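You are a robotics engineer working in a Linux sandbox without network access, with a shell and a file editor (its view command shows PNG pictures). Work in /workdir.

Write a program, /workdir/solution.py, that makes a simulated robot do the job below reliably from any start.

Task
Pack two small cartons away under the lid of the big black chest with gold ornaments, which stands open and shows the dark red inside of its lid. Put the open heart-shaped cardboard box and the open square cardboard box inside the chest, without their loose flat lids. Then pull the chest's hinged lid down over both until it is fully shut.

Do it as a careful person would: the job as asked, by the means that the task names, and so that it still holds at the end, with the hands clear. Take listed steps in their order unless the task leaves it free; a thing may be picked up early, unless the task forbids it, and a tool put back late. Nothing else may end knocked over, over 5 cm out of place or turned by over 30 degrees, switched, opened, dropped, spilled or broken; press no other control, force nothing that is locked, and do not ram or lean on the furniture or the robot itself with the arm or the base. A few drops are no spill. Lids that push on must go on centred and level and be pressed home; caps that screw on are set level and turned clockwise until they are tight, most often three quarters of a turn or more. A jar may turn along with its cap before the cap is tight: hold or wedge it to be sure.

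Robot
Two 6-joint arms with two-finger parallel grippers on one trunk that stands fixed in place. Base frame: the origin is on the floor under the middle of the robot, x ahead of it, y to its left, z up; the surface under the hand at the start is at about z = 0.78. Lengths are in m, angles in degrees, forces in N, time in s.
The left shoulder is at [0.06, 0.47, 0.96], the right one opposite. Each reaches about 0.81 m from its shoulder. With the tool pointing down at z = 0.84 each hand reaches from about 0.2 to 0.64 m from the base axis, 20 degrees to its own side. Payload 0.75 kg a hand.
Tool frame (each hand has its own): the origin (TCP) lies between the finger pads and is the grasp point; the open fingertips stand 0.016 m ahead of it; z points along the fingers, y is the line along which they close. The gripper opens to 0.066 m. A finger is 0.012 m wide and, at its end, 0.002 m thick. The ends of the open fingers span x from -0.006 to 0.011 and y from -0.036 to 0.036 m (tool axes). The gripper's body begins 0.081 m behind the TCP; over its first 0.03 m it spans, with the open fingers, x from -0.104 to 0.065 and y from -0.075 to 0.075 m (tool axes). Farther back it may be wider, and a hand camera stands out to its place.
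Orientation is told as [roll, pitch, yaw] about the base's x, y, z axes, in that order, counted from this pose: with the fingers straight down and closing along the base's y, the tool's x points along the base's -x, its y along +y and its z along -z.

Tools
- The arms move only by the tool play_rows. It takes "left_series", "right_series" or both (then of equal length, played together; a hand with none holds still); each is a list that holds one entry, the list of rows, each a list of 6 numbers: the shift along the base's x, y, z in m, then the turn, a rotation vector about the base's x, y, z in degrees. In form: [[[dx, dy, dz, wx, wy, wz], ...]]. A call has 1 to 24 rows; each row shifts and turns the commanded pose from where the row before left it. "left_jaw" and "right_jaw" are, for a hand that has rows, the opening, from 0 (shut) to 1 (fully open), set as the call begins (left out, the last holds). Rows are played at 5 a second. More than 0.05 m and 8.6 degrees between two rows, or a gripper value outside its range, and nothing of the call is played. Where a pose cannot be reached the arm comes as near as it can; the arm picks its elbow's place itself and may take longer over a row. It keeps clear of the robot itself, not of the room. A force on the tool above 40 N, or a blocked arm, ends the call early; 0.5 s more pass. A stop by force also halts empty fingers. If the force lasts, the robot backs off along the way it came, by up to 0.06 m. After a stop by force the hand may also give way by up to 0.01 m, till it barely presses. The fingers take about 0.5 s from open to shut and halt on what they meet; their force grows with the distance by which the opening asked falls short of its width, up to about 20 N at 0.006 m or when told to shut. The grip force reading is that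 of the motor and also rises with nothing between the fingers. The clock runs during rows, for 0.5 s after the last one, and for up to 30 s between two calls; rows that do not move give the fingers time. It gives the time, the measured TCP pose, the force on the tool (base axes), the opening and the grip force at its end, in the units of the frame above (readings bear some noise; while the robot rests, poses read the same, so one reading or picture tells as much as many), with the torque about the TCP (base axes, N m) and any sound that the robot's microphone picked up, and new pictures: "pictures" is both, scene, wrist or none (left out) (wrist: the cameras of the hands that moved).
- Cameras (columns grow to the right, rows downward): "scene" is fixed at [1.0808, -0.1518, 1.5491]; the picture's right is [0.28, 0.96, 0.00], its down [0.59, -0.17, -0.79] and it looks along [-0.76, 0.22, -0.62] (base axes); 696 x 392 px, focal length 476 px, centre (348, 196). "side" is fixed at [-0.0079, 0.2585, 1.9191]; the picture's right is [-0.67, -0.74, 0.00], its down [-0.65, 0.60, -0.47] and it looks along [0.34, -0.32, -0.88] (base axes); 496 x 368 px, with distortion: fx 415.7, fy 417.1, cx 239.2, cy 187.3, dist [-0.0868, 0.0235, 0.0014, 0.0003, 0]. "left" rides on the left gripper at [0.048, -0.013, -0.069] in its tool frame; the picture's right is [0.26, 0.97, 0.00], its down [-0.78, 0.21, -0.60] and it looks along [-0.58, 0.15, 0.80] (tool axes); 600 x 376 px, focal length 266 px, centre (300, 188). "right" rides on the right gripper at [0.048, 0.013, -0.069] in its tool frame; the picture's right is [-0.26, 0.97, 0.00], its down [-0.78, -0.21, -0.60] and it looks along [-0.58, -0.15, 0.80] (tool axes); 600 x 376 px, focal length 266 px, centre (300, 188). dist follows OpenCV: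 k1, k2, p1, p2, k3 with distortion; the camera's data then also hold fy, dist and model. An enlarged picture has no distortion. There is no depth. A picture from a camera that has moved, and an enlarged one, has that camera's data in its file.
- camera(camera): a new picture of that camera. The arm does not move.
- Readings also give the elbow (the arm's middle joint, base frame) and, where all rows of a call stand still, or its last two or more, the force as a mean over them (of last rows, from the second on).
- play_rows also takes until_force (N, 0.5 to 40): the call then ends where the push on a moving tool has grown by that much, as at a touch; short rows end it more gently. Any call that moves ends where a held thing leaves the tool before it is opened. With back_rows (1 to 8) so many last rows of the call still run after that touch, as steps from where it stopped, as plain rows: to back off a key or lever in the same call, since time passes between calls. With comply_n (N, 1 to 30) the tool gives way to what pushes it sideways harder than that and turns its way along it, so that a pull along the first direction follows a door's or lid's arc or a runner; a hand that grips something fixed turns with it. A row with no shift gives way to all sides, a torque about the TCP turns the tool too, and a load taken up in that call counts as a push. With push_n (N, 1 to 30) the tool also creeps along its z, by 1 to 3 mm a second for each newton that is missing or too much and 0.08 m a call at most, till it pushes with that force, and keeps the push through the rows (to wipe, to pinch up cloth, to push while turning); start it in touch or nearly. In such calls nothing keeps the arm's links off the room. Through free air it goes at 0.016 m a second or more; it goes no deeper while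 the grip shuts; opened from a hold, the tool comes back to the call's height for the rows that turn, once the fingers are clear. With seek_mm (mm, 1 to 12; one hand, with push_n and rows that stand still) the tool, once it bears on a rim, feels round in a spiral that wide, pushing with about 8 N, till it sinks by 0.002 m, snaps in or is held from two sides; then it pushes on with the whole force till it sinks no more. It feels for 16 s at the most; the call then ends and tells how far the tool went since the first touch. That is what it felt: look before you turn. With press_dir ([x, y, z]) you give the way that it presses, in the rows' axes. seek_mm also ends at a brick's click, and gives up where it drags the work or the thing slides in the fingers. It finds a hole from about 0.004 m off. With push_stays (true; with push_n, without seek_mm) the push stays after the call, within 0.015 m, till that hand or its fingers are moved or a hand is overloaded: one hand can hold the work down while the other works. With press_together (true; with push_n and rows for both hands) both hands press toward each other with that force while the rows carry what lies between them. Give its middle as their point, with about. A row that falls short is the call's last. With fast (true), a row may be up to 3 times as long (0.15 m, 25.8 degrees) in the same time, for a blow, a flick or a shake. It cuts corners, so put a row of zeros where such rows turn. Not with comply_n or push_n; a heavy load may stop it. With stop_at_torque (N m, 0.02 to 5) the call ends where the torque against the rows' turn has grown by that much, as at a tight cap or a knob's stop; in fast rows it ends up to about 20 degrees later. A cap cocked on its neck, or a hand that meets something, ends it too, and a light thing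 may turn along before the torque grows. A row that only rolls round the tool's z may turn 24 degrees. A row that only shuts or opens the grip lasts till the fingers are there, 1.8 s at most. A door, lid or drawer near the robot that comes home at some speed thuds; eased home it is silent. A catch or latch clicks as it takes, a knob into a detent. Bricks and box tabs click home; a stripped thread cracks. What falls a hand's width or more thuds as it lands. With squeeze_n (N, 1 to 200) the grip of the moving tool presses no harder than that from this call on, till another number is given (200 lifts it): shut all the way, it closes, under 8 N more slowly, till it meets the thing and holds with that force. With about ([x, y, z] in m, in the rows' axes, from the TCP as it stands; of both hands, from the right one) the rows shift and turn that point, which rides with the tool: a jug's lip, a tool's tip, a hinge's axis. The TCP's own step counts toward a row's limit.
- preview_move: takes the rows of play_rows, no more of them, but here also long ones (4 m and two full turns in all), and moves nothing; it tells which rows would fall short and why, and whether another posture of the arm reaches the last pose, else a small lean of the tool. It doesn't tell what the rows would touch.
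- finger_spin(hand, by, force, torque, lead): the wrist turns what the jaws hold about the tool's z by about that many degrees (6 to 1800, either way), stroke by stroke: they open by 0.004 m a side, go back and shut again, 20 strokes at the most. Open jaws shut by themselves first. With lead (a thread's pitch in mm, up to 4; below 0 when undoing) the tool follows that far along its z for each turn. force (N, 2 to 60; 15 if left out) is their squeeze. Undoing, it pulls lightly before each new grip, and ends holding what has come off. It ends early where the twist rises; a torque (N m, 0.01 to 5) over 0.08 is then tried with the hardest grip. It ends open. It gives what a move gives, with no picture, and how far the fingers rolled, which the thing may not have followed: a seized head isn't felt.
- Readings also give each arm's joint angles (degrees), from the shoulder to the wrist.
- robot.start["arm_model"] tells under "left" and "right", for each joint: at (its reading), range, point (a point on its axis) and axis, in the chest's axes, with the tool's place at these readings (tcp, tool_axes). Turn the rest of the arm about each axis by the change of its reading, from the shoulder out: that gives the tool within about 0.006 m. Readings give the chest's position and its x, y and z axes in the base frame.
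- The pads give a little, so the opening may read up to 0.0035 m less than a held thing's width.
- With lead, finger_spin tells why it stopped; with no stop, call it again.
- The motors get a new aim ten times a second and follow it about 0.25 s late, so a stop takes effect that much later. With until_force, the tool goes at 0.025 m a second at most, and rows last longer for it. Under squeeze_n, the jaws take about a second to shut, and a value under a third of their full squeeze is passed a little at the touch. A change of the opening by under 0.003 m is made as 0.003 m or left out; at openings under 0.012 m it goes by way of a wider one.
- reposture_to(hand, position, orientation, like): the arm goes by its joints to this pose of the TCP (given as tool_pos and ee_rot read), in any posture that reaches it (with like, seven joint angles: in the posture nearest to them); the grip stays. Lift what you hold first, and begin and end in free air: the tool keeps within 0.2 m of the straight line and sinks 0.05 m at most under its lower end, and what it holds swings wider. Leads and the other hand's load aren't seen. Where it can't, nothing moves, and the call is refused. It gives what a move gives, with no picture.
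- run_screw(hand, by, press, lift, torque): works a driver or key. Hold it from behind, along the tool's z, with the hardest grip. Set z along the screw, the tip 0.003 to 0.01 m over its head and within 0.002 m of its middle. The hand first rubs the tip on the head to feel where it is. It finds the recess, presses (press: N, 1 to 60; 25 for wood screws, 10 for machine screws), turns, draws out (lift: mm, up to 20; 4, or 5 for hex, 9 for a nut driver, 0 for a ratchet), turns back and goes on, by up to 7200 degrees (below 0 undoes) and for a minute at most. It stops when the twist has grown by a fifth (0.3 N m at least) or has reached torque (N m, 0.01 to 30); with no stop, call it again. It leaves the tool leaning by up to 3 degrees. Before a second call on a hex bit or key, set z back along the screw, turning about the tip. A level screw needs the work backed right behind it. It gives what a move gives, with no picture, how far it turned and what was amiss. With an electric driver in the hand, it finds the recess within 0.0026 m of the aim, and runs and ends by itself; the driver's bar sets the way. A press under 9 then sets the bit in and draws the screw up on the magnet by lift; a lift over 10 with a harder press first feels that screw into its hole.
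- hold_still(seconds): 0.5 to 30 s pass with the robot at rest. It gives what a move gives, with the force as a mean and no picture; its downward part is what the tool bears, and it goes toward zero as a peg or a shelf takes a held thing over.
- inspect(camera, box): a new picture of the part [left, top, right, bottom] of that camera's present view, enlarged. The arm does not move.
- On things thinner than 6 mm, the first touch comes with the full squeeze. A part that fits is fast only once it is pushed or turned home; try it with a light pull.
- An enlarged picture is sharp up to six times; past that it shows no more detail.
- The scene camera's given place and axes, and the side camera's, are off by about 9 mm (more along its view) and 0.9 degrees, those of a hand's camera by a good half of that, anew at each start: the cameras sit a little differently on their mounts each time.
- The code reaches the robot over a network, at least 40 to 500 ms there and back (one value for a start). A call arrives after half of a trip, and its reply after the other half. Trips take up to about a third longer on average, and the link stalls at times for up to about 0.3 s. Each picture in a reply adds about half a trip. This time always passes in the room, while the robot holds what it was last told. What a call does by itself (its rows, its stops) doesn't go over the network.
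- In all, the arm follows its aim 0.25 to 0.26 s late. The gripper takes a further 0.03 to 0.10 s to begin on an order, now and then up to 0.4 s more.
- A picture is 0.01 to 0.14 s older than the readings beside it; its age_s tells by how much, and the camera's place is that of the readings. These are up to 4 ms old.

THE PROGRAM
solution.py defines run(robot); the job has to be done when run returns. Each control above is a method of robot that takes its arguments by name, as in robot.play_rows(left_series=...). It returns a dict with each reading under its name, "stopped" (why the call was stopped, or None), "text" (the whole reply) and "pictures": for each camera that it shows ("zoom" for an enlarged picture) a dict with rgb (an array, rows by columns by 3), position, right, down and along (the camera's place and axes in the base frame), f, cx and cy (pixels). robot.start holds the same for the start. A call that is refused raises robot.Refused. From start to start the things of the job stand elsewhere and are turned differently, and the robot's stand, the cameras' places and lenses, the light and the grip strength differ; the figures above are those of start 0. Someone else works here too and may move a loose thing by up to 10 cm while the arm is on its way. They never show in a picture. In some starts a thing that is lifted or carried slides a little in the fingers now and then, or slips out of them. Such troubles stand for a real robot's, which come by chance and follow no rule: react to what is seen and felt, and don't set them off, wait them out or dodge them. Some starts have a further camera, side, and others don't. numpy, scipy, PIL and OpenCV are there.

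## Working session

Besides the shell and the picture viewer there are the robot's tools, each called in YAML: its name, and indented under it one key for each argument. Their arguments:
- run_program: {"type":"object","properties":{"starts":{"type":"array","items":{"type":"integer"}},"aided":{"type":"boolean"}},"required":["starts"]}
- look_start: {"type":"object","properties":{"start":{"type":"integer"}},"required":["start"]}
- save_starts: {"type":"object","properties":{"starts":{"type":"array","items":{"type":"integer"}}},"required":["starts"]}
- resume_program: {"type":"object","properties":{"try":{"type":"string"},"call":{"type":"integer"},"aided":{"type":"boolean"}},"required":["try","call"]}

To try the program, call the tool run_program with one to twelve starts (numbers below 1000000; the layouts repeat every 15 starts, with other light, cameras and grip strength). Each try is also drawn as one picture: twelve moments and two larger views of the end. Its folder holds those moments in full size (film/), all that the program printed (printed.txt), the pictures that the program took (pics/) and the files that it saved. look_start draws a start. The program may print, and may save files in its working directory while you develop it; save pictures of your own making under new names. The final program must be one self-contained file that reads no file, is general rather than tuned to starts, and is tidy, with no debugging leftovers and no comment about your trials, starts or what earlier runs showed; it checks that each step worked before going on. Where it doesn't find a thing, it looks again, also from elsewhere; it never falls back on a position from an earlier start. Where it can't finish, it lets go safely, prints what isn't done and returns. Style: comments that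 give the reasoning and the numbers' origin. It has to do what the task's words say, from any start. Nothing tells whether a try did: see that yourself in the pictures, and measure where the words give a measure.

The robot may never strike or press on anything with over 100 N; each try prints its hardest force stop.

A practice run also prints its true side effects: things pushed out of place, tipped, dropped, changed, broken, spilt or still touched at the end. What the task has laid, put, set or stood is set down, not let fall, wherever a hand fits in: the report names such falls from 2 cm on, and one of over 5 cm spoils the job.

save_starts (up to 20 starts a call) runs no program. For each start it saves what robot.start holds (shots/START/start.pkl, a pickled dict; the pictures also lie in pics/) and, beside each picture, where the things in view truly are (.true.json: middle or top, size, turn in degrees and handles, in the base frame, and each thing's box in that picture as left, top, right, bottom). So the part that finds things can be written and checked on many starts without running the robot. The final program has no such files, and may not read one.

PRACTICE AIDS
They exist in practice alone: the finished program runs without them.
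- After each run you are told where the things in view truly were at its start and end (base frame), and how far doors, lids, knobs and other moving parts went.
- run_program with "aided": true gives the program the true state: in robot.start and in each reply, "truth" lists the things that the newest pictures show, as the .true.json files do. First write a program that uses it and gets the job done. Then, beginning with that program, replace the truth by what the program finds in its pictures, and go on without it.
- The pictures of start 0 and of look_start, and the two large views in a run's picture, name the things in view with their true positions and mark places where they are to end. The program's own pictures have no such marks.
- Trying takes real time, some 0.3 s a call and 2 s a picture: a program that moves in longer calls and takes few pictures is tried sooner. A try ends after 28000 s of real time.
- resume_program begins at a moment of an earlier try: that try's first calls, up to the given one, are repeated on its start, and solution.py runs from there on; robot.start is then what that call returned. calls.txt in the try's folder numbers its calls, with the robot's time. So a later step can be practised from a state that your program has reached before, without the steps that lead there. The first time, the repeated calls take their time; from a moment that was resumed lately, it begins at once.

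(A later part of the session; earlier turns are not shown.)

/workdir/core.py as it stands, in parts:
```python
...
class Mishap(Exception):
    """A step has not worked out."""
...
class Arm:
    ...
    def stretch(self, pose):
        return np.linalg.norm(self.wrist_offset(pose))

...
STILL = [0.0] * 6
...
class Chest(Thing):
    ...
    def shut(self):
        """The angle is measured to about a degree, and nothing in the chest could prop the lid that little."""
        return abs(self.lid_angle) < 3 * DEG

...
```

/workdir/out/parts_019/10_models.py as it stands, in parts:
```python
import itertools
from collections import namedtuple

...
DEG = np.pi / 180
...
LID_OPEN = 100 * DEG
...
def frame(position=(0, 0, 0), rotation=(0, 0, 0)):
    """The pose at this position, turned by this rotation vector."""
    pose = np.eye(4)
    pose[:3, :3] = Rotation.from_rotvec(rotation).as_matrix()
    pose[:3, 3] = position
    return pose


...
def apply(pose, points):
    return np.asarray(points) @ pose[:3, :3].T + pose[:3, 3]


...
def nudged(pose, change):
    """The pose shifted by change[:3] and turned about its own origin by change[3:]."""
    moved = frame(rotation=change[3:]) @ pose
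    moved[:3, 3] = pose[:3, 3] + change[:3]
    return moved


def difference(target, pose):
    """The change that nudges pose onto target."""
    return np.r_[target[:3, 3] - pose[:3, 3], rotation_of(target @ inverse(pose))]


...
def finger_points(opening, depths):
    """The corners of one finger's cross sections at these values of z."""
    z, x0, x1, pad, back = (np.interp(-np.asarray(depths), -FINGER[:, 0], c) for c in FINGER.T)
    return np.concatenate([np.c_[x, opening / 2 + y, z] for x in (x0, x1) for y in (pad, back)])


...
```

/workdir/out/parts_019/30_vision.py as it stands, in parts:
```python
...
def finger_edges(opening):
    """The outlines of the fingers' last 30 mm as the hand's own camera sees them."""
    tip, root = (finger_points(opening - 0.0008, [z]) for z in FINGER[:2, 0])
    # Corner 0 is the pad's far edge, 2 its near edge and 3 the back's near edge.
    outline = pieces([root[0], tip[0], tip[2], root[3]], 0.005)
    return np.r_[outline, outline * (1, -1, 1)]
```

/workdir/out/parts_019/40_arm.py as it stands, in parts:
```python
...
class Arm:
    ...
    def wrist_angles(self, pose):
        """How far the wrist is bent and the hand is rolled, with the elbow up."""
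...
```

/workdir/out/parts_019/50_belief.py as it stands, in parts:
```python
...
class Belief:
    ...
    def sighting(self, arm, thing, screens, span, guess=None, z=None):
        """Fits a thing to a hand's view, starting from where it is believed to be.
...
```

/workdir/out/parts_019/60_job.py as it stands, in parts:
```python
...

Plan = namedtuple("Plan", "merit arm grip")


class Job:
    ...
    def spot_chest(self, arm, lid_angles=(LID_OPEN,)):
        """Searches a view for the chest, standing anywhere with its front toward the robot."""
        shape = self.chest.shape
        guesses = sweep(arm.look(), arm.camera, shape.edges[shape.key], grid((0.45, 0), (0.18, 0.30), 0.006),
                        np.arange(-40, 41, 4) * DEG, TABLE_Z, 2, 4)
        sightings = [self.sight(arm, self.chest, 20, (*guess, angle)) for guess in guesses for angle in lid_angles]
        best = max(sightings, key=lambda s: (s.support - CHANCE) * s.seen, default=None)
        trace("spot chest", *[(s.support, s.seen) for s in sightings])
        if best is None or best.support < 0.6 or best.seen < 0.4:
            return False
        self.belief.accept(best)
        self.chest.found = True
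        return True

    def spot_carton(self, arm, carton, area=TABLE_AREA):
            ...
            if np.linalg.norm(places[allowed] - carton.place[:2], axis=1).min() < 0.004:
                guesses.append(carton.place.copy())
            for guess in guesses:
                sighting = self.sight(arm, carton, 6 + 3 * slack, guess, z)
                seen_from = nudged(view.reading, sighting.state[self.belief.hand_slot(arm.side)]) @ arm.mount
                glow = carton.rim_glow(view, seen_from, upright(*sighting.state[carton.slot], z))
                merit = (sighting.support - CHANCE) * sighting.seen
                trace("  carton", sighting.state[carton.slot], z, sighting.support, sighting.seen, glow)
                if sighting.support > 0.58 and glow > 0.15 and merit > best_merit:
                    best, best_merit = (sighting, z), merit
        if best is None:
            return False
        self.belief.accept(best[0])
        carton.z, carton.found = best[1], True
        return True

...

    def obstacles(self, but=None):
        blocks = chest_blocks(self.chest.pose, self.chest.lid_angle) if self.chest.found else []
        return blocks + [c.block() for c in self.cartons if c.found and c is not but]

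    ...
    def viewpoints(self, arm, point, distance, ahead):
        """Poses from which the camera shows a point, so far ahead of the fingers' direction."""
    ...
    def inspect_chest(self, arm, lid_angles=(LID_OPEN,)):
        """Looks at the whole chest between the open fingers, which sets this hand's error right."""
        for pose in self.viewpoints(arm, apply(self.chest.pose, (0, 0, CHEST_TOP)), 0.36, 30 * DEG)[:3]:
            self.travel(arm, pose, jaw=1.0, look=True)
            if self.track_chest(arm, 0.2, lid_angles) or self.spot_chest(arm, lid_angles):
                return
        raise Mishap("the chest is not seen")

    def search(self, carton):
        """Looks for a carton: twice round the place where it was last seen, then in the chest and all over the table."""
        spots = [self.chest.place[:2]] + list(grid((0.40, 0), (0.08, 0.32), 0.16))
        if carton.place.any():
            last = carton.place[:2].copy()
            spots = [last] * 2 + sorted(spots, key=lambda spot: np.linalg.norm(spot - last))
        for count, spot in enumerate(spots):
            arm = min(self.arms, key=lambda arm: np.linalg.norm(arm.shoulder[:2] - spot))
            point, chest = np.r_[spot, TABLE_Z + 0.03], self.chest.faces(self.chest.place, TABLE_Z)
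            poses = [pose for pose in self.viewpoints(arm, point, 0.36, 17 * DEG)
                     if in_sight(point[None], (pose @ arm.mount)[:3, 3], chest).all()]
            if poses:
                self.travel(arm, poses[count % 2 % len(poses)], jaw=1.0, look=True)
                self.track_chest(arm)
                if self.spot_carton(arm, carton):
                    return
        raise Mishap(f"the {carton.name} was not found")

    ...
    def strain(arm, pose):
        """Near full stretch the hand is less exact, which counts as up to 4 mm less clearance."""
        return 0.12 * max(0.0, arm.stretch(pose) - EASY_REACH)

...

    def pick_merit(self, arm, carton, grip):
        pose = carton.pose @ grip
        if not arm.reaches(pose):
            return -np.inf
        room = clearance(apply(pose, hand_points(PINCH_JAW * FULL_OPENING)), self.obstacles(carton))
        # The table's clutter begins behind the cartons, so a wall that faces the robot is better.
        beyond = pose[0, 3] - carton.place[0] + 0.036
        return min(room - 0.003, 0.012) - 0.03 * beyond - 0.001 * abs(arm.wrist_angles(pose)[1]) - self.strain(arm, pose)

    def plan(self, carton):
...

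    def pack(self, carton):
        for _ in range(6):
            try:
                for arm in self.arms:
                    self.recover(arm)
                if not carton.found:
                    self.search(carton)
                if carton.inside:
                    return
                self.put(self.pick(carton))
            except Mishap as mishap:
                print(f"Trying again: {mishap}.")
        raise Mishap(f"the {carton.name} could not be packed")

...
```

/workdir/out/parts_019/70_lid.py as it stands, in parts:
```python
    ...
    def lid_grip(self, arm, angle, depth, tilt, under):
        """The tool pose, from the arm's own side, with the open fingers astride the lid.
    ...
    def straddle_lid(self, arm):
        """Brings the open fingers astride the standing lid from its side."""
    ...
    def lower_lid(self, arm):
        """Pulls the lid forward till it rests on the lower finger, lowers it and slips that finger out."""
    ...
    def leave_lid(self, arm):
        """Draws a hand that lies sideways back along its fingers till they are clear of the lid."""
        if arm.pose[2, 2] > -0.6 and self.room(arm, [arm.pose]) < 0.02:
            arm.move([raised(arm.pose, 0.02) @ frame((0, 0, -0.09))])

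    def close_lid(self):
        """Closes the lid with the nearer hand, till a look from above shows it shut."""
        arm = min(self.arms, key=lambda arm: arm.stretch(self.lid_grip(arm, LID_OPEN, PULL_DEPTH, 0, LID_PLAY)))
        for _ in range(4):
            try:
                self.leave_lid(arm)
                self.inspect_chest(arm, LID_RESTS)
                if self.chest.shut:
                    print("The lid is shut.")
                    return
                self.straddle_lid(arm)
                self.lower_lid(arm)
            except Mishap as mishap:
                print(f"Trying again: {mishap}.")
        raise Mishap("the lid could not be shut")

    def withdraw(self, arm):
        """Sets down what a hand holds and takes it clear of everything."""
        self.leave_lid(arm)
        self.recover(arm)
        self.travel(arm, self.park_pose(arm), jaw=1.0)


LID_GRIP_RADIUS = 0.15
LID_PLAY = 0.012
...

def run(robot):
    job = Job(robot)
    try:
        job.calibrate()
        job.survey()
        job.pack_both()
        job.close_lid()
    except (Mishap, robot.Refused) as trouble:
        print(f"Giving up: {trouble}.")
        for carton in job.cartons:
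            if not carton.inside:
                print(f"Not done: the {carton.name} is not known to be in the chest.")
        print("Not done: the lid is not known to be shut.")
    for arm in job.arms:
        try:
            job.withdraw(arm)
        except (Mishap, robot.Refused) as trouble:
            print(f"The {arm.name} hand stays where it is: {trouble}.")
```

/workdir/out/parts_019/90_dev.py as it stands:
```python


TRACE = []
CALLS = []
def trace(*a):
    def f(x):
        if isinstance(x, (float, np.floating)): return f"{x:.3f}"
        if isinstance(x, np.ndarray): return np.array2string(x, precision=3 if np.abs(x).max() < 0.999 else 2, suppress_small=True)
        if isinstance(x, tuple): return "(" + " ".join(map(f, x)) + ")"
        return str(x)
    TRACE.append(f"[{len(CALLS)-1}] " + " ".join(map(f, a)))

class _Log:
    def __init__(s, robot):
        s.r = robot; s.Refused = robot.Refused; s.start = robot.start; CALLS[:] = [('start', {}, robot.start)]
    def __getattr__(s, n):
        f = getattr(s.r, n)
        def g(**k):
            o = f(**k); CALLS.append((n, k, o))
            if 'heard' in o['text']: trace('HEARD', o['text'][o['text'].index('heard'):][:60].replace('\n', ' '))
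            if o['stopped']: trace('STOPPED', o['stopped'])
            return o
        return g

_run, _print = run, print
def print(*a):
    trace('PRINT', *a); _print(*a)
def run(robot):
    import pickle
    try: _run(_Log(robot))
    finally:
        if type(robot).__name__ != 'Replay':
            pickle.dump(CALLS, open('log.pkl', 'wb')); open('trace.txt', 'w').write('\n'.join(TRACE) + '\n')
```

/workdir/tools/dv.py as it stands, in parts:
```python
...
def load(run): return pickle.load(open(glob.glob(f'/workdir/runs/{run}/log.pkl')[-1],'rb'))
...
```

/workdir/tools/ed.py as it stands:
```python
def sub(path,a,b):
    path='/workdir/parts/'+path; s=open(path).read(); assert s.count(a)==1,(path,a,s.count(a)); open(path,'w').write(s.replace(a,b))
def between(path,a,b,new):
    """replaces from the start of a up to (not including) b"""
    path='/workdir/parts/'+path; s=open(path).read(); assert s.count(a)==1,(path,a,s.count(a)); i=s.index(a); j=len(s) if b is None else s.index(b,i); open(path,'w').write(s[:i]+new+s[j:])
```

```bash
cd /workdir && grep -v "  carton" runs/014_start30/trace.txt | cut -c1-150 | sed -n 8,60p; python - <<'E'
import sys; sys.path.insert(0,'tools')
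from dv import *
L=load('014_start30')
for i in range(20,len(L)): print(i, L[i][2]['time'], L[i][2]['left_gripper_width'], L[i][1].get('left_jaw'), L[i][2]['left_tool_pos'])
E
```

```text
[4] travel left [0.388 0.173 0.916] 8 0.078 0.030
[8] shift [2.27 0.01 0.  ] 0.574 0.010
[11] shift [-0.353 -0.046  0.   ] -0.130 0.010
[14] at grip [0.179 0.426 0.695] [-0.085 -0.151  0.089]
[18] load [ 0.26  0.35 -1.31] [ 0.14 -0.37  2.92] 0.677 0.404 0.001
[18] load [-0.008 -0.001 -0.002] [-0.001  0.006  0.011] 0.678 0.404 0.001
[18] travel left [ 0.22 -0.    1.1 ] 14 0.063 0.030
[19] track chest 0.732 0.215
[19] spot chest (0.282 0.494) (0.313 0.468) (0.177 0.557) (0.218 0.620)
[19] travel left [0.27 0.09 1.1 ] 6 0.200 0.030
[20] track chest 0.788 0.241
[20] spot chest (0.390 0.468) (0.456 0.392) (0.188 0.519) (0.452 0.190)
[20] travel left [0.35 0.11 1.13] 7 0.187 0.030
[21] track chest 0.734 0.177
[21] spot chest (0.360 0.278) (0.195 0.582) (0.312 0.380) (0.259 0.456)
[21] PRINT Trying again: the chest is not seen.
[21] travel left [ 0.22 -0.    1.1 ] 12 0.192 0.030
[22] track chest 0.703 0.215
[22] spot chest (0.283 0.494) (0.183 0.544) (0.342 0.456) (0.251 0.506)
[22] travel left [0.27 0.09 1.1 ] 6 0.200 0.030
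[23] track chest 0.791 0.241
[23] spot chest (0.393 0.468) (0.453 0.430) (0.490 0.190) (0.746 0.253)
[23] travel left [0.35 0.11 1.13] 7 0.187 0.030
[24] track chest 0.714 0.177
[24] spot chest (0.352 0.304) (0.222 0.608) (0.304 0.380) (0.255 0.430)
[24] PRINT Trying again: the chest is not seen.
[24] travel left [ 0.22 -0.    1.1 ] 12 0.191 0.030
[25] track chest 0.692 0.228
[25] spot chest (0.293 0.519) (0.334 0.494) (0.253 0.582) (0.342 0.481)
[25] travel left [0.27 0.09 1.1 ] 6 0.200 0.030
[26] track chest 0.787 0.241
[26] spot chest (0.405 0.456) (0.638 0.165) (0.468 0.405) (0.792 0.241)
[26] travel left [0.35 0.11 1.13] 7 0.187 0.030
[27] track chest 0.710 0.177
[27] spot chest (0.343 0.304) (0.335 0.380) (0.185 0.595) (0.307 0.291)
[27] PRINT Trying again: the chest is not seen.
[27] travel left [ 0.22 -0.    1.1 ] 12 0.190 0.030
[28] track chest 0.685 0.215
[28] spot chest (0.249 0.456) (0.252 0.582) (0.231 0.506) (0.178 0.570)
[28] travel left [0.27 0.09 1.1 ] 6 0.200 0.030
[29] track chest 0.779 0.241
[29] spot chest (0.410 0.443) (0.473 0.354) (0.752 0.278) (0.711 0.152)
[29] travel left [0.35 0.11 1.13] 7 0.187 0.030
[30] track chest 0.724 0.177
[30] spot chest (0.360 0.316) (0.330 0.380) (0.244 0.304) (0.393 0.278)
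[30] PRINT Trying again: the chest is not seen.
[30] travel left [ 0.22 -0.    1.1 ] 12 0.191 0.030
[31] track chest 0.693 0.215
[31] spot chest (0.291 0.506) (0.193 0.544) (0.260 0.582) (0.328 0.405)
[31] travel left [0.27 0.09 1.1 ] 6 0.200 0.030
[32] track chest 0.789 0.241
[32] spot chest (0.414 0.456) (0.471 0.430) (0.781 0.253) (0.739 0.139)
[32] travel left [0.35 0.11 1.13] 7 0.187 0.030
20 42.3 0.0011 None [0.2661, 0.084, 1.086]
21 45.9 0.0011 None [0.3479, 0.1047, 1.1255]
22 50.2 0.0011 None [0.2176, -0.0075, 1.0954]
23 53.3 0.0011 None [0.2661, 0.0824, 1.0858]
24 56.8 0.0011 None [0.349, 0.1033, 1.1258]
25 61.1 0.0011 None [0.2173, -0.0082, 1.0962]
26 64.2 0.0011 None [0.2669, 0.0825, 1.0856]
27 67.7 0.0011 None [0.3492, 0.1014, 1.1245]
28 71.9 0.0011 None [0.2194, -0.0075, 1.0932]
29 75.0 0.0011 None [0.2686, 0.0828, 1.0851]
30 78.4 0.0011 None [0.3479, 0.102, 1.1245]
31 82.8 0.0011 None [0.2185, -0.0067, 1.0952]
32 85.9 0.0011 None [0.2664, 0.0817, 1.0863]
33 89.3 0.0011 None [0.3499, 0.1024, 1.125]
34 93.6 0.0011 None [0.2183, -0.0076, 1.0964]
35 97.2 0.0 None [0.2667, 0.0816, 1.0861]
```

View /workdir/runs/014_start30/film.png

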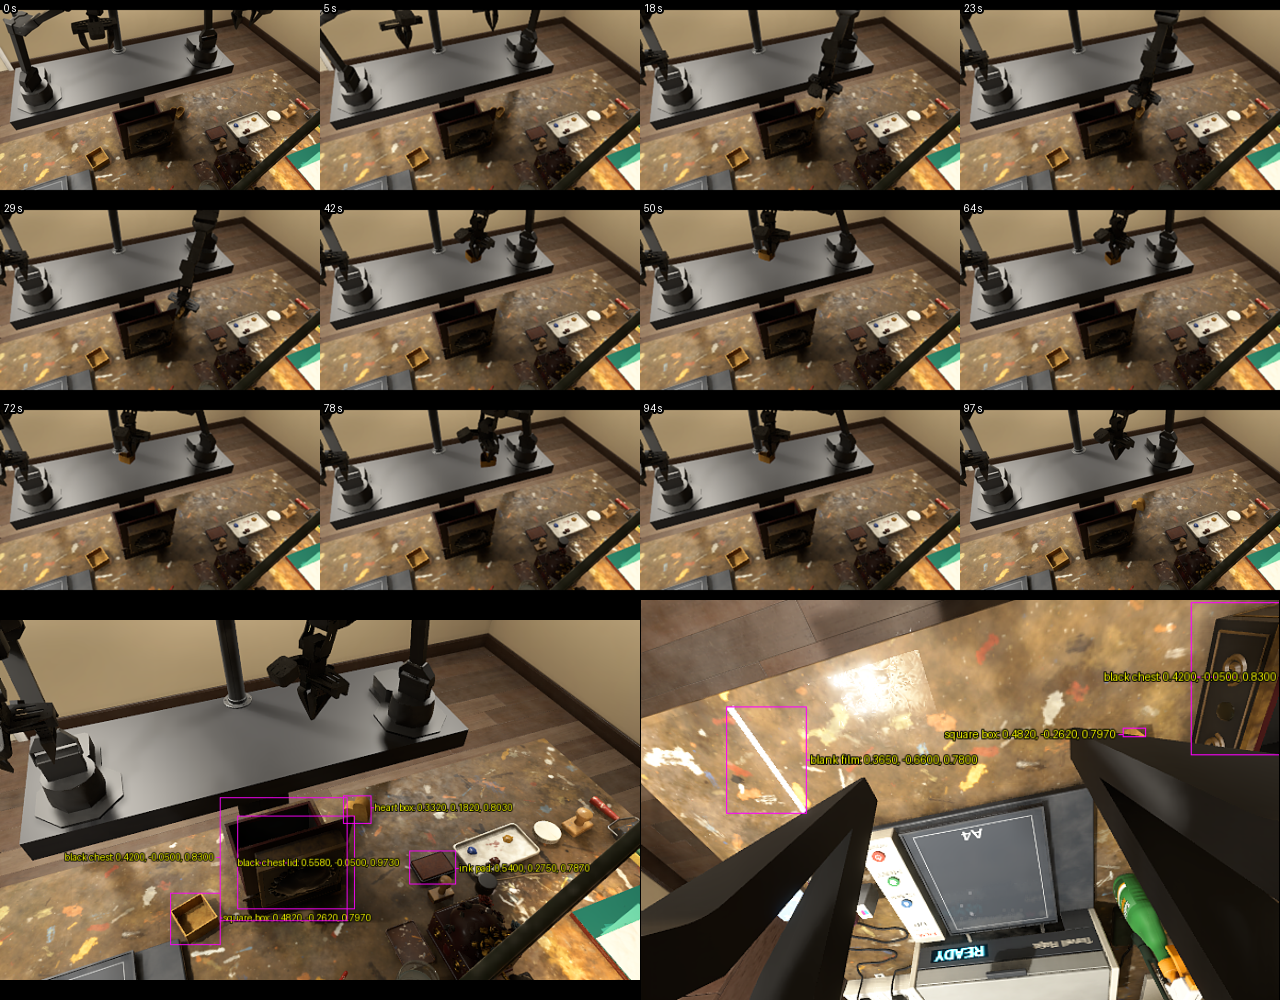

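```bash
cd /workdir && python - <<'E'
import sys; sys.path.insert(0,'tools')
from ed import *
sub('10_models.py','import itertools\n','''"""Packs the heart-shaped and the square cardboard box into the black chest and shuts its lid.

The arms' readings are degrees off, so all aiming is done with the hands' own
cameras: wire frames of the chest and the cartons are fitted to their pictures,
and a filter sorts out where the things stand and how far each hand is from
where it is read. Each carton is pinched by one wall, carried over the rim and
set on the chest's floor. Then one hand takes the lid between its open fingers
from the side and lowers it. A look follows every step, and a step that has
not worked is done again.
"""
import itertools
''')
between('70_lid.py','LID_GRIP_RADIUS = 0.15','def run(robot):','')
sub('60_job.py','''
Plan = namedtuple''','''
LID_GRIP_RADIUS = 0.15  # from the hinge: good leverage, and still well inside the cap's end at 0.179
LID_PLAY = 0.012        # under the plate while it stands: the lid's 43 mm then lie midway between the fingers
PULL_DEPTH = 0.036      # inside the lid's edge: the cap, which the upper finger pulls, begins 22 mm in
REST_DEPTH = 0.018      # enough for the lower finger to bear the plate, and little to draw out
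REST_TILT = 22 * DEG    # the slope of a finger's back, which then lies level over the rim
RIM_GAP = 0.004         # between that finger and the rim
LID_RESTS = (0.0, 80 * DEG, LID_OPEN)   # left alone, the lid is shut or stands above 70 degrees

Plan = namedtuple''')
between('70_lid.py','    def close_lid(self):','    def withdraw(self','''    def close_lid(self):
        """Closes the lid with the nearer hand, till a look from above shows it shut."""
        arm = min(self.arms, key=lambda arm: arm.stretch(self.lid_grip(arm, LID_OPEN, PULL_DEPTH, 0, LID_PLAY)))
        for tries_left in (4, 3, 2, 1, 0):
            try:
                self.leave_lid(arm)
                self.inspect_chest(arm, LID_RESTS)
                if self.chest.shut:
                    print("The lid is shut.")
                    return
                if tries_left:
                    self.straddle_lid(arm)
                    self.lower_lid(arm)
            except Mishap as mishap:
                print(f"Setback: {mishap}.")
        raise Mishap("the lid could not be shut")

''')
sub('60_job.py','print(f"Trying again: {mishap}.")','print(f"Setback: {mishap}.")')
E
cat > parts/91_drop.py <<'E'


class _Drop(_Log):
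    """Development only: lets go of the carton once, after a number of calls that depends on the start."""
    def __init__(s, robot):
        super().__init__(robot)
        rng = np.random.default_rng(int(abs(robot.start['right_tool_pos'][0]) * 1e4) + int(robot.start['pictures']['left']['rgb'].sum()))
        s.which = int(rng.integers(2)); s.at = int(rng.integers(2, 12)); s.count = 0; s.carry = -1; s.held = False; s.done = False
        s.cmd = {h: s.read(robot.start, h) for h in ('left', 'right')}
    def read(s, o, h):
        T = frame(o[h + '_tool_pos']); T[:3, :3] = Rotation.from_euler('xyz', o[h + '_ee_rot'], degrees=True).as_matrix(); return T
    def play_rows(s, **k):
        f = _Log.__getattr__(s, 'play_rows'); o = f(**k)
        for h in s.cmd:
            for r in k.get(h + '_series', [[]])[0]: s.cmd[h] = nudged(s.cmd[h], np.r_[r[:3], np.array(r[3:]) * DEG])
            if o['stopped'] and h + '_series' in k: s.cmd[h] = s.read(o, h)
        hs = [h for h in s.cmd if 0.0004 < o[h + '_gripper_width'] < 0.005]
        if hs and not s.held: s.carry += 1; s.count = 0
        s.held = bool(hs)
        if hs and not s.done and s.carry == s.which:
            s.count += 1
            if s.count >= s.at:
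                h = hs[0]; s.done = True; print('DROP', h, s.at, o[h + '_tool_pos'])
                d = difference(s.read(o, h), s.cmd[h])
                f(**{h + '_series': [[STILL] * 3], h + '_jaw': 0.08})
                s.cmd[h] = s.read(o, h)
                o = f(**{h + '_series': [[[float(x) for x in np.r_[d[:3], d[3:] / DEG]]] + [STILL] * 3], h + '_jaw': 0.0})
                o = dict(o, stopped='stopped: the held thing left the tool')
        return o
_Log0 = _Log
def run(robot):
    import pickle
    try: _run(_Drop(robot))
    finally:
        pickle.dump(CALLS, open('log.pkl', 'wb')); open('trace.txt', 'w').write('\n'.join(TRACE) + '\n')
E
cat > build.py <<'E'
import sys,glob,re
P=sorted(p for p in glob.glob('/workdir/parts/[1-8]*.py') if 'arm0' not in p)
s=''.join(open(p).read() for p in P)
open('/workdir/core.py','w').write(s+open('/workdir/parts/90_dev.py').read())
if 'final' in sys.argv:
    s=''.join(l for l in s.splitlines(True) if not re.match(r'\s*trace\(',l))
    open('/workdir/solution.py','w').write(s)
else: open('/workdir/solution.py','w').write(open('/workdir/core.py').read()+(open('/workdir/parts/91_drop.py').read() if 'drop' in sys.argv else ''))
E
python build.py drop && python -c "import solution"
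```

```text
(no output)
```

run_program:
  starts: [60,61,62,63,64,65]
  aided: true

```text
start 60: the program ran to its end; ended at 355 s after 180 calls; force stops 0; side effects: none; picture: runs/021_start60/film.png
truly, at the start (base frame, m): heart box middle [0.373, 0.155, 0.794], turned 76.0 degrees; black chest top [0.42, -0.05, 0.786], turned -90.0 degrees; square box middle [0.482, -0.262, 0.797], turned 107.0 degrees; black chest lid middle [0.558, -0.05, 0.973], turned to 100.0 degrees (shut 0.0, open 100.0); black chest middle [0.42, -0.05, 0.83], turned -90.0 degrees
truly, at the end (base frame, m): heart box middle [0.445, -0.003, 0.8], turned -150.0 degrees; black chest top [0.42, -0.05, 0.786], turned -90.0 degrees; square box middle [0.388, -0.098, 0.803], turned 180.0 degrees; black chest lid middle [0.42, -0.05, 0.904], turned to -0.0 degrees (shut 0.0, open 100.0); blank film middle [0.365, -0.66, 0.78], its own corners [[0.47, -0.512, 0.78], [0.26, -0.512, 0.78], [0.26, -0.808, 0.78], [0.47, -0.809, 0.78]], 100% lying open; palette middle [0.55, 0.445, 0.786], turned -87.0 degrees
truly, parts that move: black chest lid turns from 0 (shut) to 100 (open) degrees: 100 at the start, -0 to 100 on the way, -0 at the end; plant spray bottle trigger turns from 0 (shut) to 20 (open) degrees: -0 at the start, -0 to -0 on the way, -0 at the end; printer tray slides from 0 (shut) to 348 (open) mm: 0 at the start, 0 to 0 on the way, 0 at the end; power key slides from 0 (shut) to 2 (open) mm: -0 at the start, -0 to -0 on the way, -0 at the end; print key slides from 0 (shut) to 2 (open) mm: -0 at the start, -0 to -0 on the way, -0 at the end; print head slides from 0 (shut) to 210 (open) mm: 0 at the start, 0 to 0 on the way, 0 at the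 end; printer lid turns from 0 (shut) to 105 (open) degrees: -0 at the start, -0 to -0 on the way, -0 at the end; lamp arm turns from 0 (shut) to 80 (open) degrees: 0 at the start, 0 to 0 on the way, 0 at the end
Setback: the heart-shaped box is no longer where it was.
DROP left 5 [0.4785, 0.1846, 0.8736]
Setback: a move was stopped: the held thing left the tool.
Both boxes stand in the chest.
The lid is shut.

start 61: the program ran to its end; ended at 329 s after 137 calls; force stops 0; side effects: heart box was dropped, not set down; heart box was let fall 10 cm into its place; picture: runs/021_start61/film.png
truly, at the start (base frame, m): heart box middle [0.351, 0.254, 0.794], turned -45.0 degrees; black chest top [0.42, 0.0, 0.786], turned -90.0 degrees; square box middle [0.465, -0.21, 0.797], turned 38.0 degrees; black chest lid middle [0.558, 0.0, 0.973], turned to 100.0 degrees (shut 0.0, open 100.0); black chest middle [0.42, 0.0, 0.83], turned -90.0 degrees; blank film middle [0.365, -0.61, 0.78], its own corners [[0.47, -0.462, 0.78], [0.26, -0.462, 0.78], [0.26, -0.758, 0.78], [0.47, -0.759, 0.78]], 100% lying open; power key middle [0.55, -0.632, 0.831], slid to -0.0 (shut 0.0, open 0.002)
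truly, at the end (base frame, m): heart box middle [0.447, 0.041, 0.8], turned -30.0 degrees; square box middle [0.425, -0.035, 0.803], turned -30.0 degrees; black chest lid middle [0.42, 0.0, 0.904], turned to -0.0 degrees (shut 0.0, open 100.0); blank film middle [0.365, -0.61, 0.78], its own corners [[0.47, -0.462, 0.78], [0.26, -0.462, 0.78], [0.26, -0.758, 0.78], [0.47, -0.759, 0.78]], 100% lying open; palette middle [0.55, 0.495, 0.786], turned -87.0 degrees; ink pad middle [0.54, 0.325, 0.787], turned -90.0 degrees; power key middle [0.55, -0.632, 0.831], slid to -0.0 (shut 0.0, open 0.002)
truly, parts that move: black chest lid turns from 0 (shut) to 100 (open) degrees: 100 at the start, -0 to 100 on the way, -0 at the end; power key slides from 0 (shut) to 2 (open) mm: -0 at the start, -0 to -0 on the way, -0 at the end; plant spray bottle trigger turns from 0 (shut) to 20 (open) degrees: -0 at the start, -0 to -0 on the way, -0 at the end; printer tray slides from 0 (shut) to 348 (open) mm: 0 at the start, 0 to 0 on the way, 0 at the end; print key slides from 0 (shut) to 2 (open) mm: -0 at the start, -0 to -0 on the way, -0 at the end; lamp switch turns from -11 (shut) to 11 (open) degrees: 11 at the start, 11 to 11 on the way, 11 at the end
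DROP left 11 [0.42, 0.045, 0.9219]
Setback: a move was stopped: the held thing left the tool.
Setback: the square box is no longer where it was.
Both boxes stand in the chest.
The lid is shut.

start 62: the program ran to its end; ended at 450 s after 180 calls; force stops 0; side effects: none; picture: runs/021_start62/film.png
truly, at the start (base frame, m): heart box middle [0.482, 0.259, 0.794], turned -119.0 degrees; black chest top [0.42, 0.05, 0.786], turned -90.0 degrees; square box middle [0.481, -0.159, 0.797], turned -94.0 degrees; black chest lid middle [0.558, 0.05, 0.973], turned to 100.0 degrees (shut 0.0, open 100.0); blank film middle [0.365, -0.56, 0.78], its own corners [[0.47, -0.412, 0.78], [0.26, -0.412, 0.78], [0.26, -0.708, 0.78], [0.47, -0.709, 0.78]], 100% lying open; black chest middle [0.42, 0.05, 0.83], turned -90.0 degrees; power key middle [0.55, -0.582, 0.831], slid to -0.0 (shut 0.0, open 0.002)
truly, at the end (base frame, m): heart box middle [0.401, 0.093, 0.8], turned 15.0 degrees; square box middle [0.411, 0.001, 0.803], turned -90.0 degrees; black chest lid middle [0.42, 0.05, 0.904], turned to -0.0 degrees (shut 0.0, open 100.0); blank film middle [0.365, -0.56, 0.78], its own corners [[0.47, -0.412, 0.78], [0.26, -0.412, 0.78], [0.26, -0.708, 0.78], [0.47, -0.709, 0.78]], 100% lying open; power key middle [0.55, -0.582, 0.831], slid to -0.0 (shut 0.0, open 0.002); ink pad middle [0.54, 0.375, 0.787], turned -90.0 degrees; palette middle [0.55, 0.545, 0.786], turned -87.0 degrees
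truly, parts that move: black chest lid turns from 0 (shut) to 100 (open) degrees: 100 at the start, -0 to 100 on the way, -0 at the end; power key slides from 0 (shut) to 2 (open) mm: -0 at the start, -0 to -0 on the way, -0 at the end; plant spray bottle trigger turns from 0 (shut) to 20 (open) degrees: -0 at the start, -0 to -0 on the way, -0 at the end; printer tray slides from 0 (shut) to 348 (open) mm: 0 at the start, 0 to 0 on the way, 0 at the end
Setback: the heart-shaped box is no longer where it was.
DROP right 2 [0.4403, -0.1589, 0.8243]
Setback: a move was stopped: the held thing left the tool.
Both boxes stand in the chest.
The lid is shut.

start 63: the program ran to its end; ended at 339 s after 165 calls; force stops 0; side effects: none; picture: runs/021_start63/film.png
truly, at the start (base frame, m): heart box middle [0.41, 0.207, 0.794], turned 176.0 degrees; black chest top [0.42, 0.0, 0.786], turned -90.0 degrees; square box middle [0.401, -0.259, 0.797], turned -33.0 degrees; black chest lid middle [0.558, 0.0, 0.973], turned to 100.0 degrees (shut 0.0, open 100.0); black chest middle [0.42, 0.0, 0.83], turned -90.0 degrees
truly, at the end (base frame, m): heart box middle [0.446, 0.052, 0.8], turned -150.0 degrees; square box middle [0.46, -0.036, 0.803], turned 1.0 degrees; black chest lid middle [0.42, 0.0, 0.904], turned to -0.0 degrees (shut 0.0, open 100.0); blank film middle [0.365, -0.61, 0.78], its own corners [[0.47, -0.462, 0.78], [0.26, -0.462, 0.78], [0.26, -0.759, 0.78], [0.47, -0.759, 0.78]], 100% lying open; palette middle [0.55, 0.495, 0.786], turned -88.0 degrees; power key middle [0.55, -0.633, 0.831], slid to -0.0 (shut 0.0, open 0.002); ink pad middle [0.54, 0.325, 0.787], turned -90.0 degrees
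truly, parts that move: black chest lid turns from 0 (shut) to 100 (open) degrees: 100 at the start, -0 to 100 on the way, -0 at the end; power key slides from 0 (shut) to 2 (open) mm: -0 at the start, -0 to -0 on the way, -0 at the end; plant spray bottle trigger turns from 0 (shut) to 20 (open) degrees: -0 at the start, -0 to -0 on the way, -0 at the end; printer tray slides from 0 (shut) to 348 (open) mm: 0 at the start, 0 to 0 on the way, 0 at the end
DROP right 2 [0.3656, -0.2447, 0.8221]
Setback: a move was stopped: the held thing left the tool.
Both boxes stand in the chest.
The lid is shut.

start 64: the program ran to its end; ended at 297 s after 119 calls; force stops 0; side effects: square box was dropped, not set down; square box was let fall 11 cm into its place; picture: runs/021_start64/film.png
truly, at the start (base frame, m): heart box middle [0.481, 0.249, 0.794], turned 164.0 degrees; black chest top [0.47, -0.05, 0.786], turned -90.0 degrees; square box middle [0.439, -0.335, 0.797], turned -80.0 degrees; black chest lid middle [0.608, -0.05, 0.973], turned to 100.0 degrees (shut 0.0, open 100.0); black chest middle [0.47, -0.05, 0.83], turned -90.0 degrees
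truly, at the end (base frame, m): heart box middle [0.46, 0.004, 0.8], turned -149.0 degrees; black chest top [0.47, -0.05, 0.786], turned -90.0 degrees; square box middle [0.5, -0.095, 0.803], turned 0.0 degrees; black chest lid middle [0.47, -0.05, 0.904], turned to -0.0 degrees (shut 0.0, open 100.0); blank film middle [0.415, -0.66, 0.78], its own corners [[0.52, -0.512, 0.78], [0.31, -0.512, 0.78], [0.31, -0.808, 0.78], [0.52, -0.809, 0.78]], 100% lying open
truly, parts that move: black chest lid turns from 0 (shut) to 100 (open) degrees: 100 at the start, -0 to 100 on the way, -0 at the end; plant spray bottle trigger turns from 0 (shut) to 20 (open) degrees: -0 at the start, -0 to -0 on the way, -0 at the end; printer tray slides from 0 (shut) to 348 (open) mm: 0 at the start, 0 to 0 on the way, 0 at the end; power key slides from 0 (shut) to 2 (open) mm: -0 at the start, -0 to -0 on the way, -0 at the end; print key slides from 0 (shut) to 2 (open) mm: -0 at the start, -0 to -0 on the way, -0 at the end; print head slides from 0 (shut) to 210 (open) mm: 0 at the start, 0 to 0 on the way, 0 at the end; printer lid turns from 0 (shut) to 105 (open) degrees: -0 at the start, -0 to -0 on the way, -0 at the end; lamp arm turns from 0 (shut) to 80 (open) degrees: 0 at the start, 0 to 0 on the way, 0 at the end
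DROP right 10 [0.4655, -0.0962, 0.9388]
Setback: a move was stopped: the held thing left the tool.
Both boxes stand in the chest.
The lid is shut.

start 65: the program ran to its end; ended at 240 s after 110 calls; force stops 0; side effects: square box was dropped, not set down; square box was let fall 13 cm into its place; picture: runs/021_start65/film.png
truly, at the start (base frame, m): heart box middle [0.48, 0.283, 0.794], turned 126.0 degrees; black chest top [0.42, 0.1, 0.786], turned -90.0 degrees; square box middle [0.321, -0.155, 0.797], turned 28.0 degrees; black chest lid middle [0.558, 0.1, 0.973], turned to 100.0 degrees (shut 0.0, open 100.0); black chest middle [0.42, 0.1, 0.83], turned -90.0 degrees; blank film middle [0.365, -0.51, 0.78], its own corners [[0.47, -0.362, 0.78], [0.26, -0.362, 0.78], [0.26, -0.658, 0.78], [0.47, -0.659, 0.78]], 100% lying open; power key middle [0.55, -0.532, 0.831], slid to -0.0 (shut 0.0, open 0.002)
truly, at the end (base frame, m): heart box middle [0.443, 0.155, 0.8], turned -151.0 degrees; square box middle [0.411, 0.07, 0.803], turned 2.0 degrees; black chest lid middle [0.42, 0.1, 0.904], turned to -0.0 degrees (shut 0.0, open 100.0); blank film middle [0.365, -0.51, 0.78], its own corners [[0.47, -0.362, 0.78], [0.26, -0.362, 0.78], [0.26, -0.658, 0.78], [0.47, -0.659, 0.78]], 100% lying open; power key middle [0.55, -0.532, 0.831], slid to -0.0 (shut 0.0, open 0.002); ink pad middle [0.54, 0.425, 0.787], turned -90.0 degrees
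truly, parts that move: black chest lid turns from 0 (shut) to 100 (open) degrees: 100 at the start, -0 to 100 on the way, -0 at the end; power key slides from 0 (shut) to 2 (open) mm: -0 at the start, -0 to -0 on the way, -0 at the end; printer tray slides from 0 (shut) to 348 (open) mm: 0 at the start, 0 to 0 on the way, 0 at the end; print key slides from 0 (shut) to 2 (open) mm: -0 at the start, -0 to -0 on the way, -0 at the end; plant spray bottle trigger turns from 0 (shut) to 20 (open) degrees: -0 at the start, -0 to -0 on the way, -0 at the end
DROP right 9 [0.3818, 0.0518, 0.9416]
Setback: a move was stopped: the held thing left the tool.
Both boxes stand in the chest.
The lid is shut.
```

```bash
cd /workdir && python - <<'E'
import sys; sys.path.insert(0,'tools')
from ed import *
sub('30_vision.py','''    tip, root = (finger_points(opening - 0.0008, [z]) for z in FINGER[:2, 0])
''','''    # With nothing between them, the soft pads stand 0.4 mm inside the opening that is read.
    tip, root = (finger_points(opening - 0.0008, [z]) for z in FINGER[:2, 0])
''')
sub('60_job.py','''        if best is None or best.support < 0.6 or best.seen < 0.4:
''','''        # A search meets more chance fits than tracking does, so it asks for a better one.
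        if best is None or best.support < 0.6 or best.seen < 0.4:
''')
sub('60_job.py','''                if sighting.support > 0.58 and glow > 0.15 and merit > best_merit:
''','''                # A true rim catches the light, which a chance fit on stains or shadows does not.
                if sighting.support > 0.58 and glow > 0.15 and merit > best_merit:
''')
sub('60_job.py','''        for pose in self.viewpoints(arm, apply(self.chest.pose, (0, 0, CHEST_TOP)), 0.36, 30 * DEG)[:3]:
''','''        # From 0.36 m its 0.22 m span 160 pixels, which fits into the gap above the fingertips.
        for pose in self.viewpoints(arm, apply(self.chest.pose, (0, 0, CHEST_TOP)), 0.36, 30 * DEG)[:3]:
''')
sub('60_job.py','''        return min(room - 0.003, 0.012) - 0.03 * beyond - 0.001 * abs(arm.wrist_angles(pose)[1]) - self.strain(arm, pose)
''','''        penalty = 0.03 * beyond + 0.001 * abs(arm.wrist_angles(pose)[1]) + self.strain(arm, pose)
        return min(room - 0.003, 0.012) - penalty
''')
sub('60_job.py','''    def pick_merit(self, arm, carton, grip):
''','''    def pick_merit(self, arm, carton, grip):
        """The hand's clearance at a grip, less 3 mm for the aim's error and small penalties."""
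''')
sub('60_job.py','''        """Looks for a carton: twice round the place where it was last seen, then in the chest and all over the table."""
''','''        """Looks for a carton: twice round where it was last seen, then in the chest and all over the table."""
''')
sub('60_job.py','''    def pack(self, carton):
''','''    def pack(self, carton):
        """Picks and puts a carton till it is seen in the chest, looking for it anew whenever it is lost."""
''')
sub('60_job.py','''    def obstacles(self, but=None):
''','''    def obstacles(self, but=None):
        """The chest and the standing cartons as blocks."""
''')
E
python build.py final && awk 'length>120{print FILENAME": "FNR": "length}' solution.py; python -m pyflakes solution.py 2>&1 | head; python - <<'E'
import re,ast
s=open('/workdir/solution.py').read()
t=ast.parse(s)
names=set()
for n in ast.walk(t):
    if isinstance(n,(ast.FunctionDef,ast.ClassDef)): names.add(n.name)
    if isinstance(n,ast.Name) and isinstance(n.ctx,ast.Store): names.add(n.id)
    if isinstance(n,ast.Attribute) and isinstance(n.ctx,ast.Store): names.add(n.attr)
    if isinstance(n,ast.arg): names.add(n.arg)
print([n for n in names if len(re.findall(r'\b'+n+r'\b',s))<2])
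print(len(s.splitlines()), 'trace' in s)
E
python build.py
```

```text
python3.13: No module named pyflakes
[]
1411 False
```

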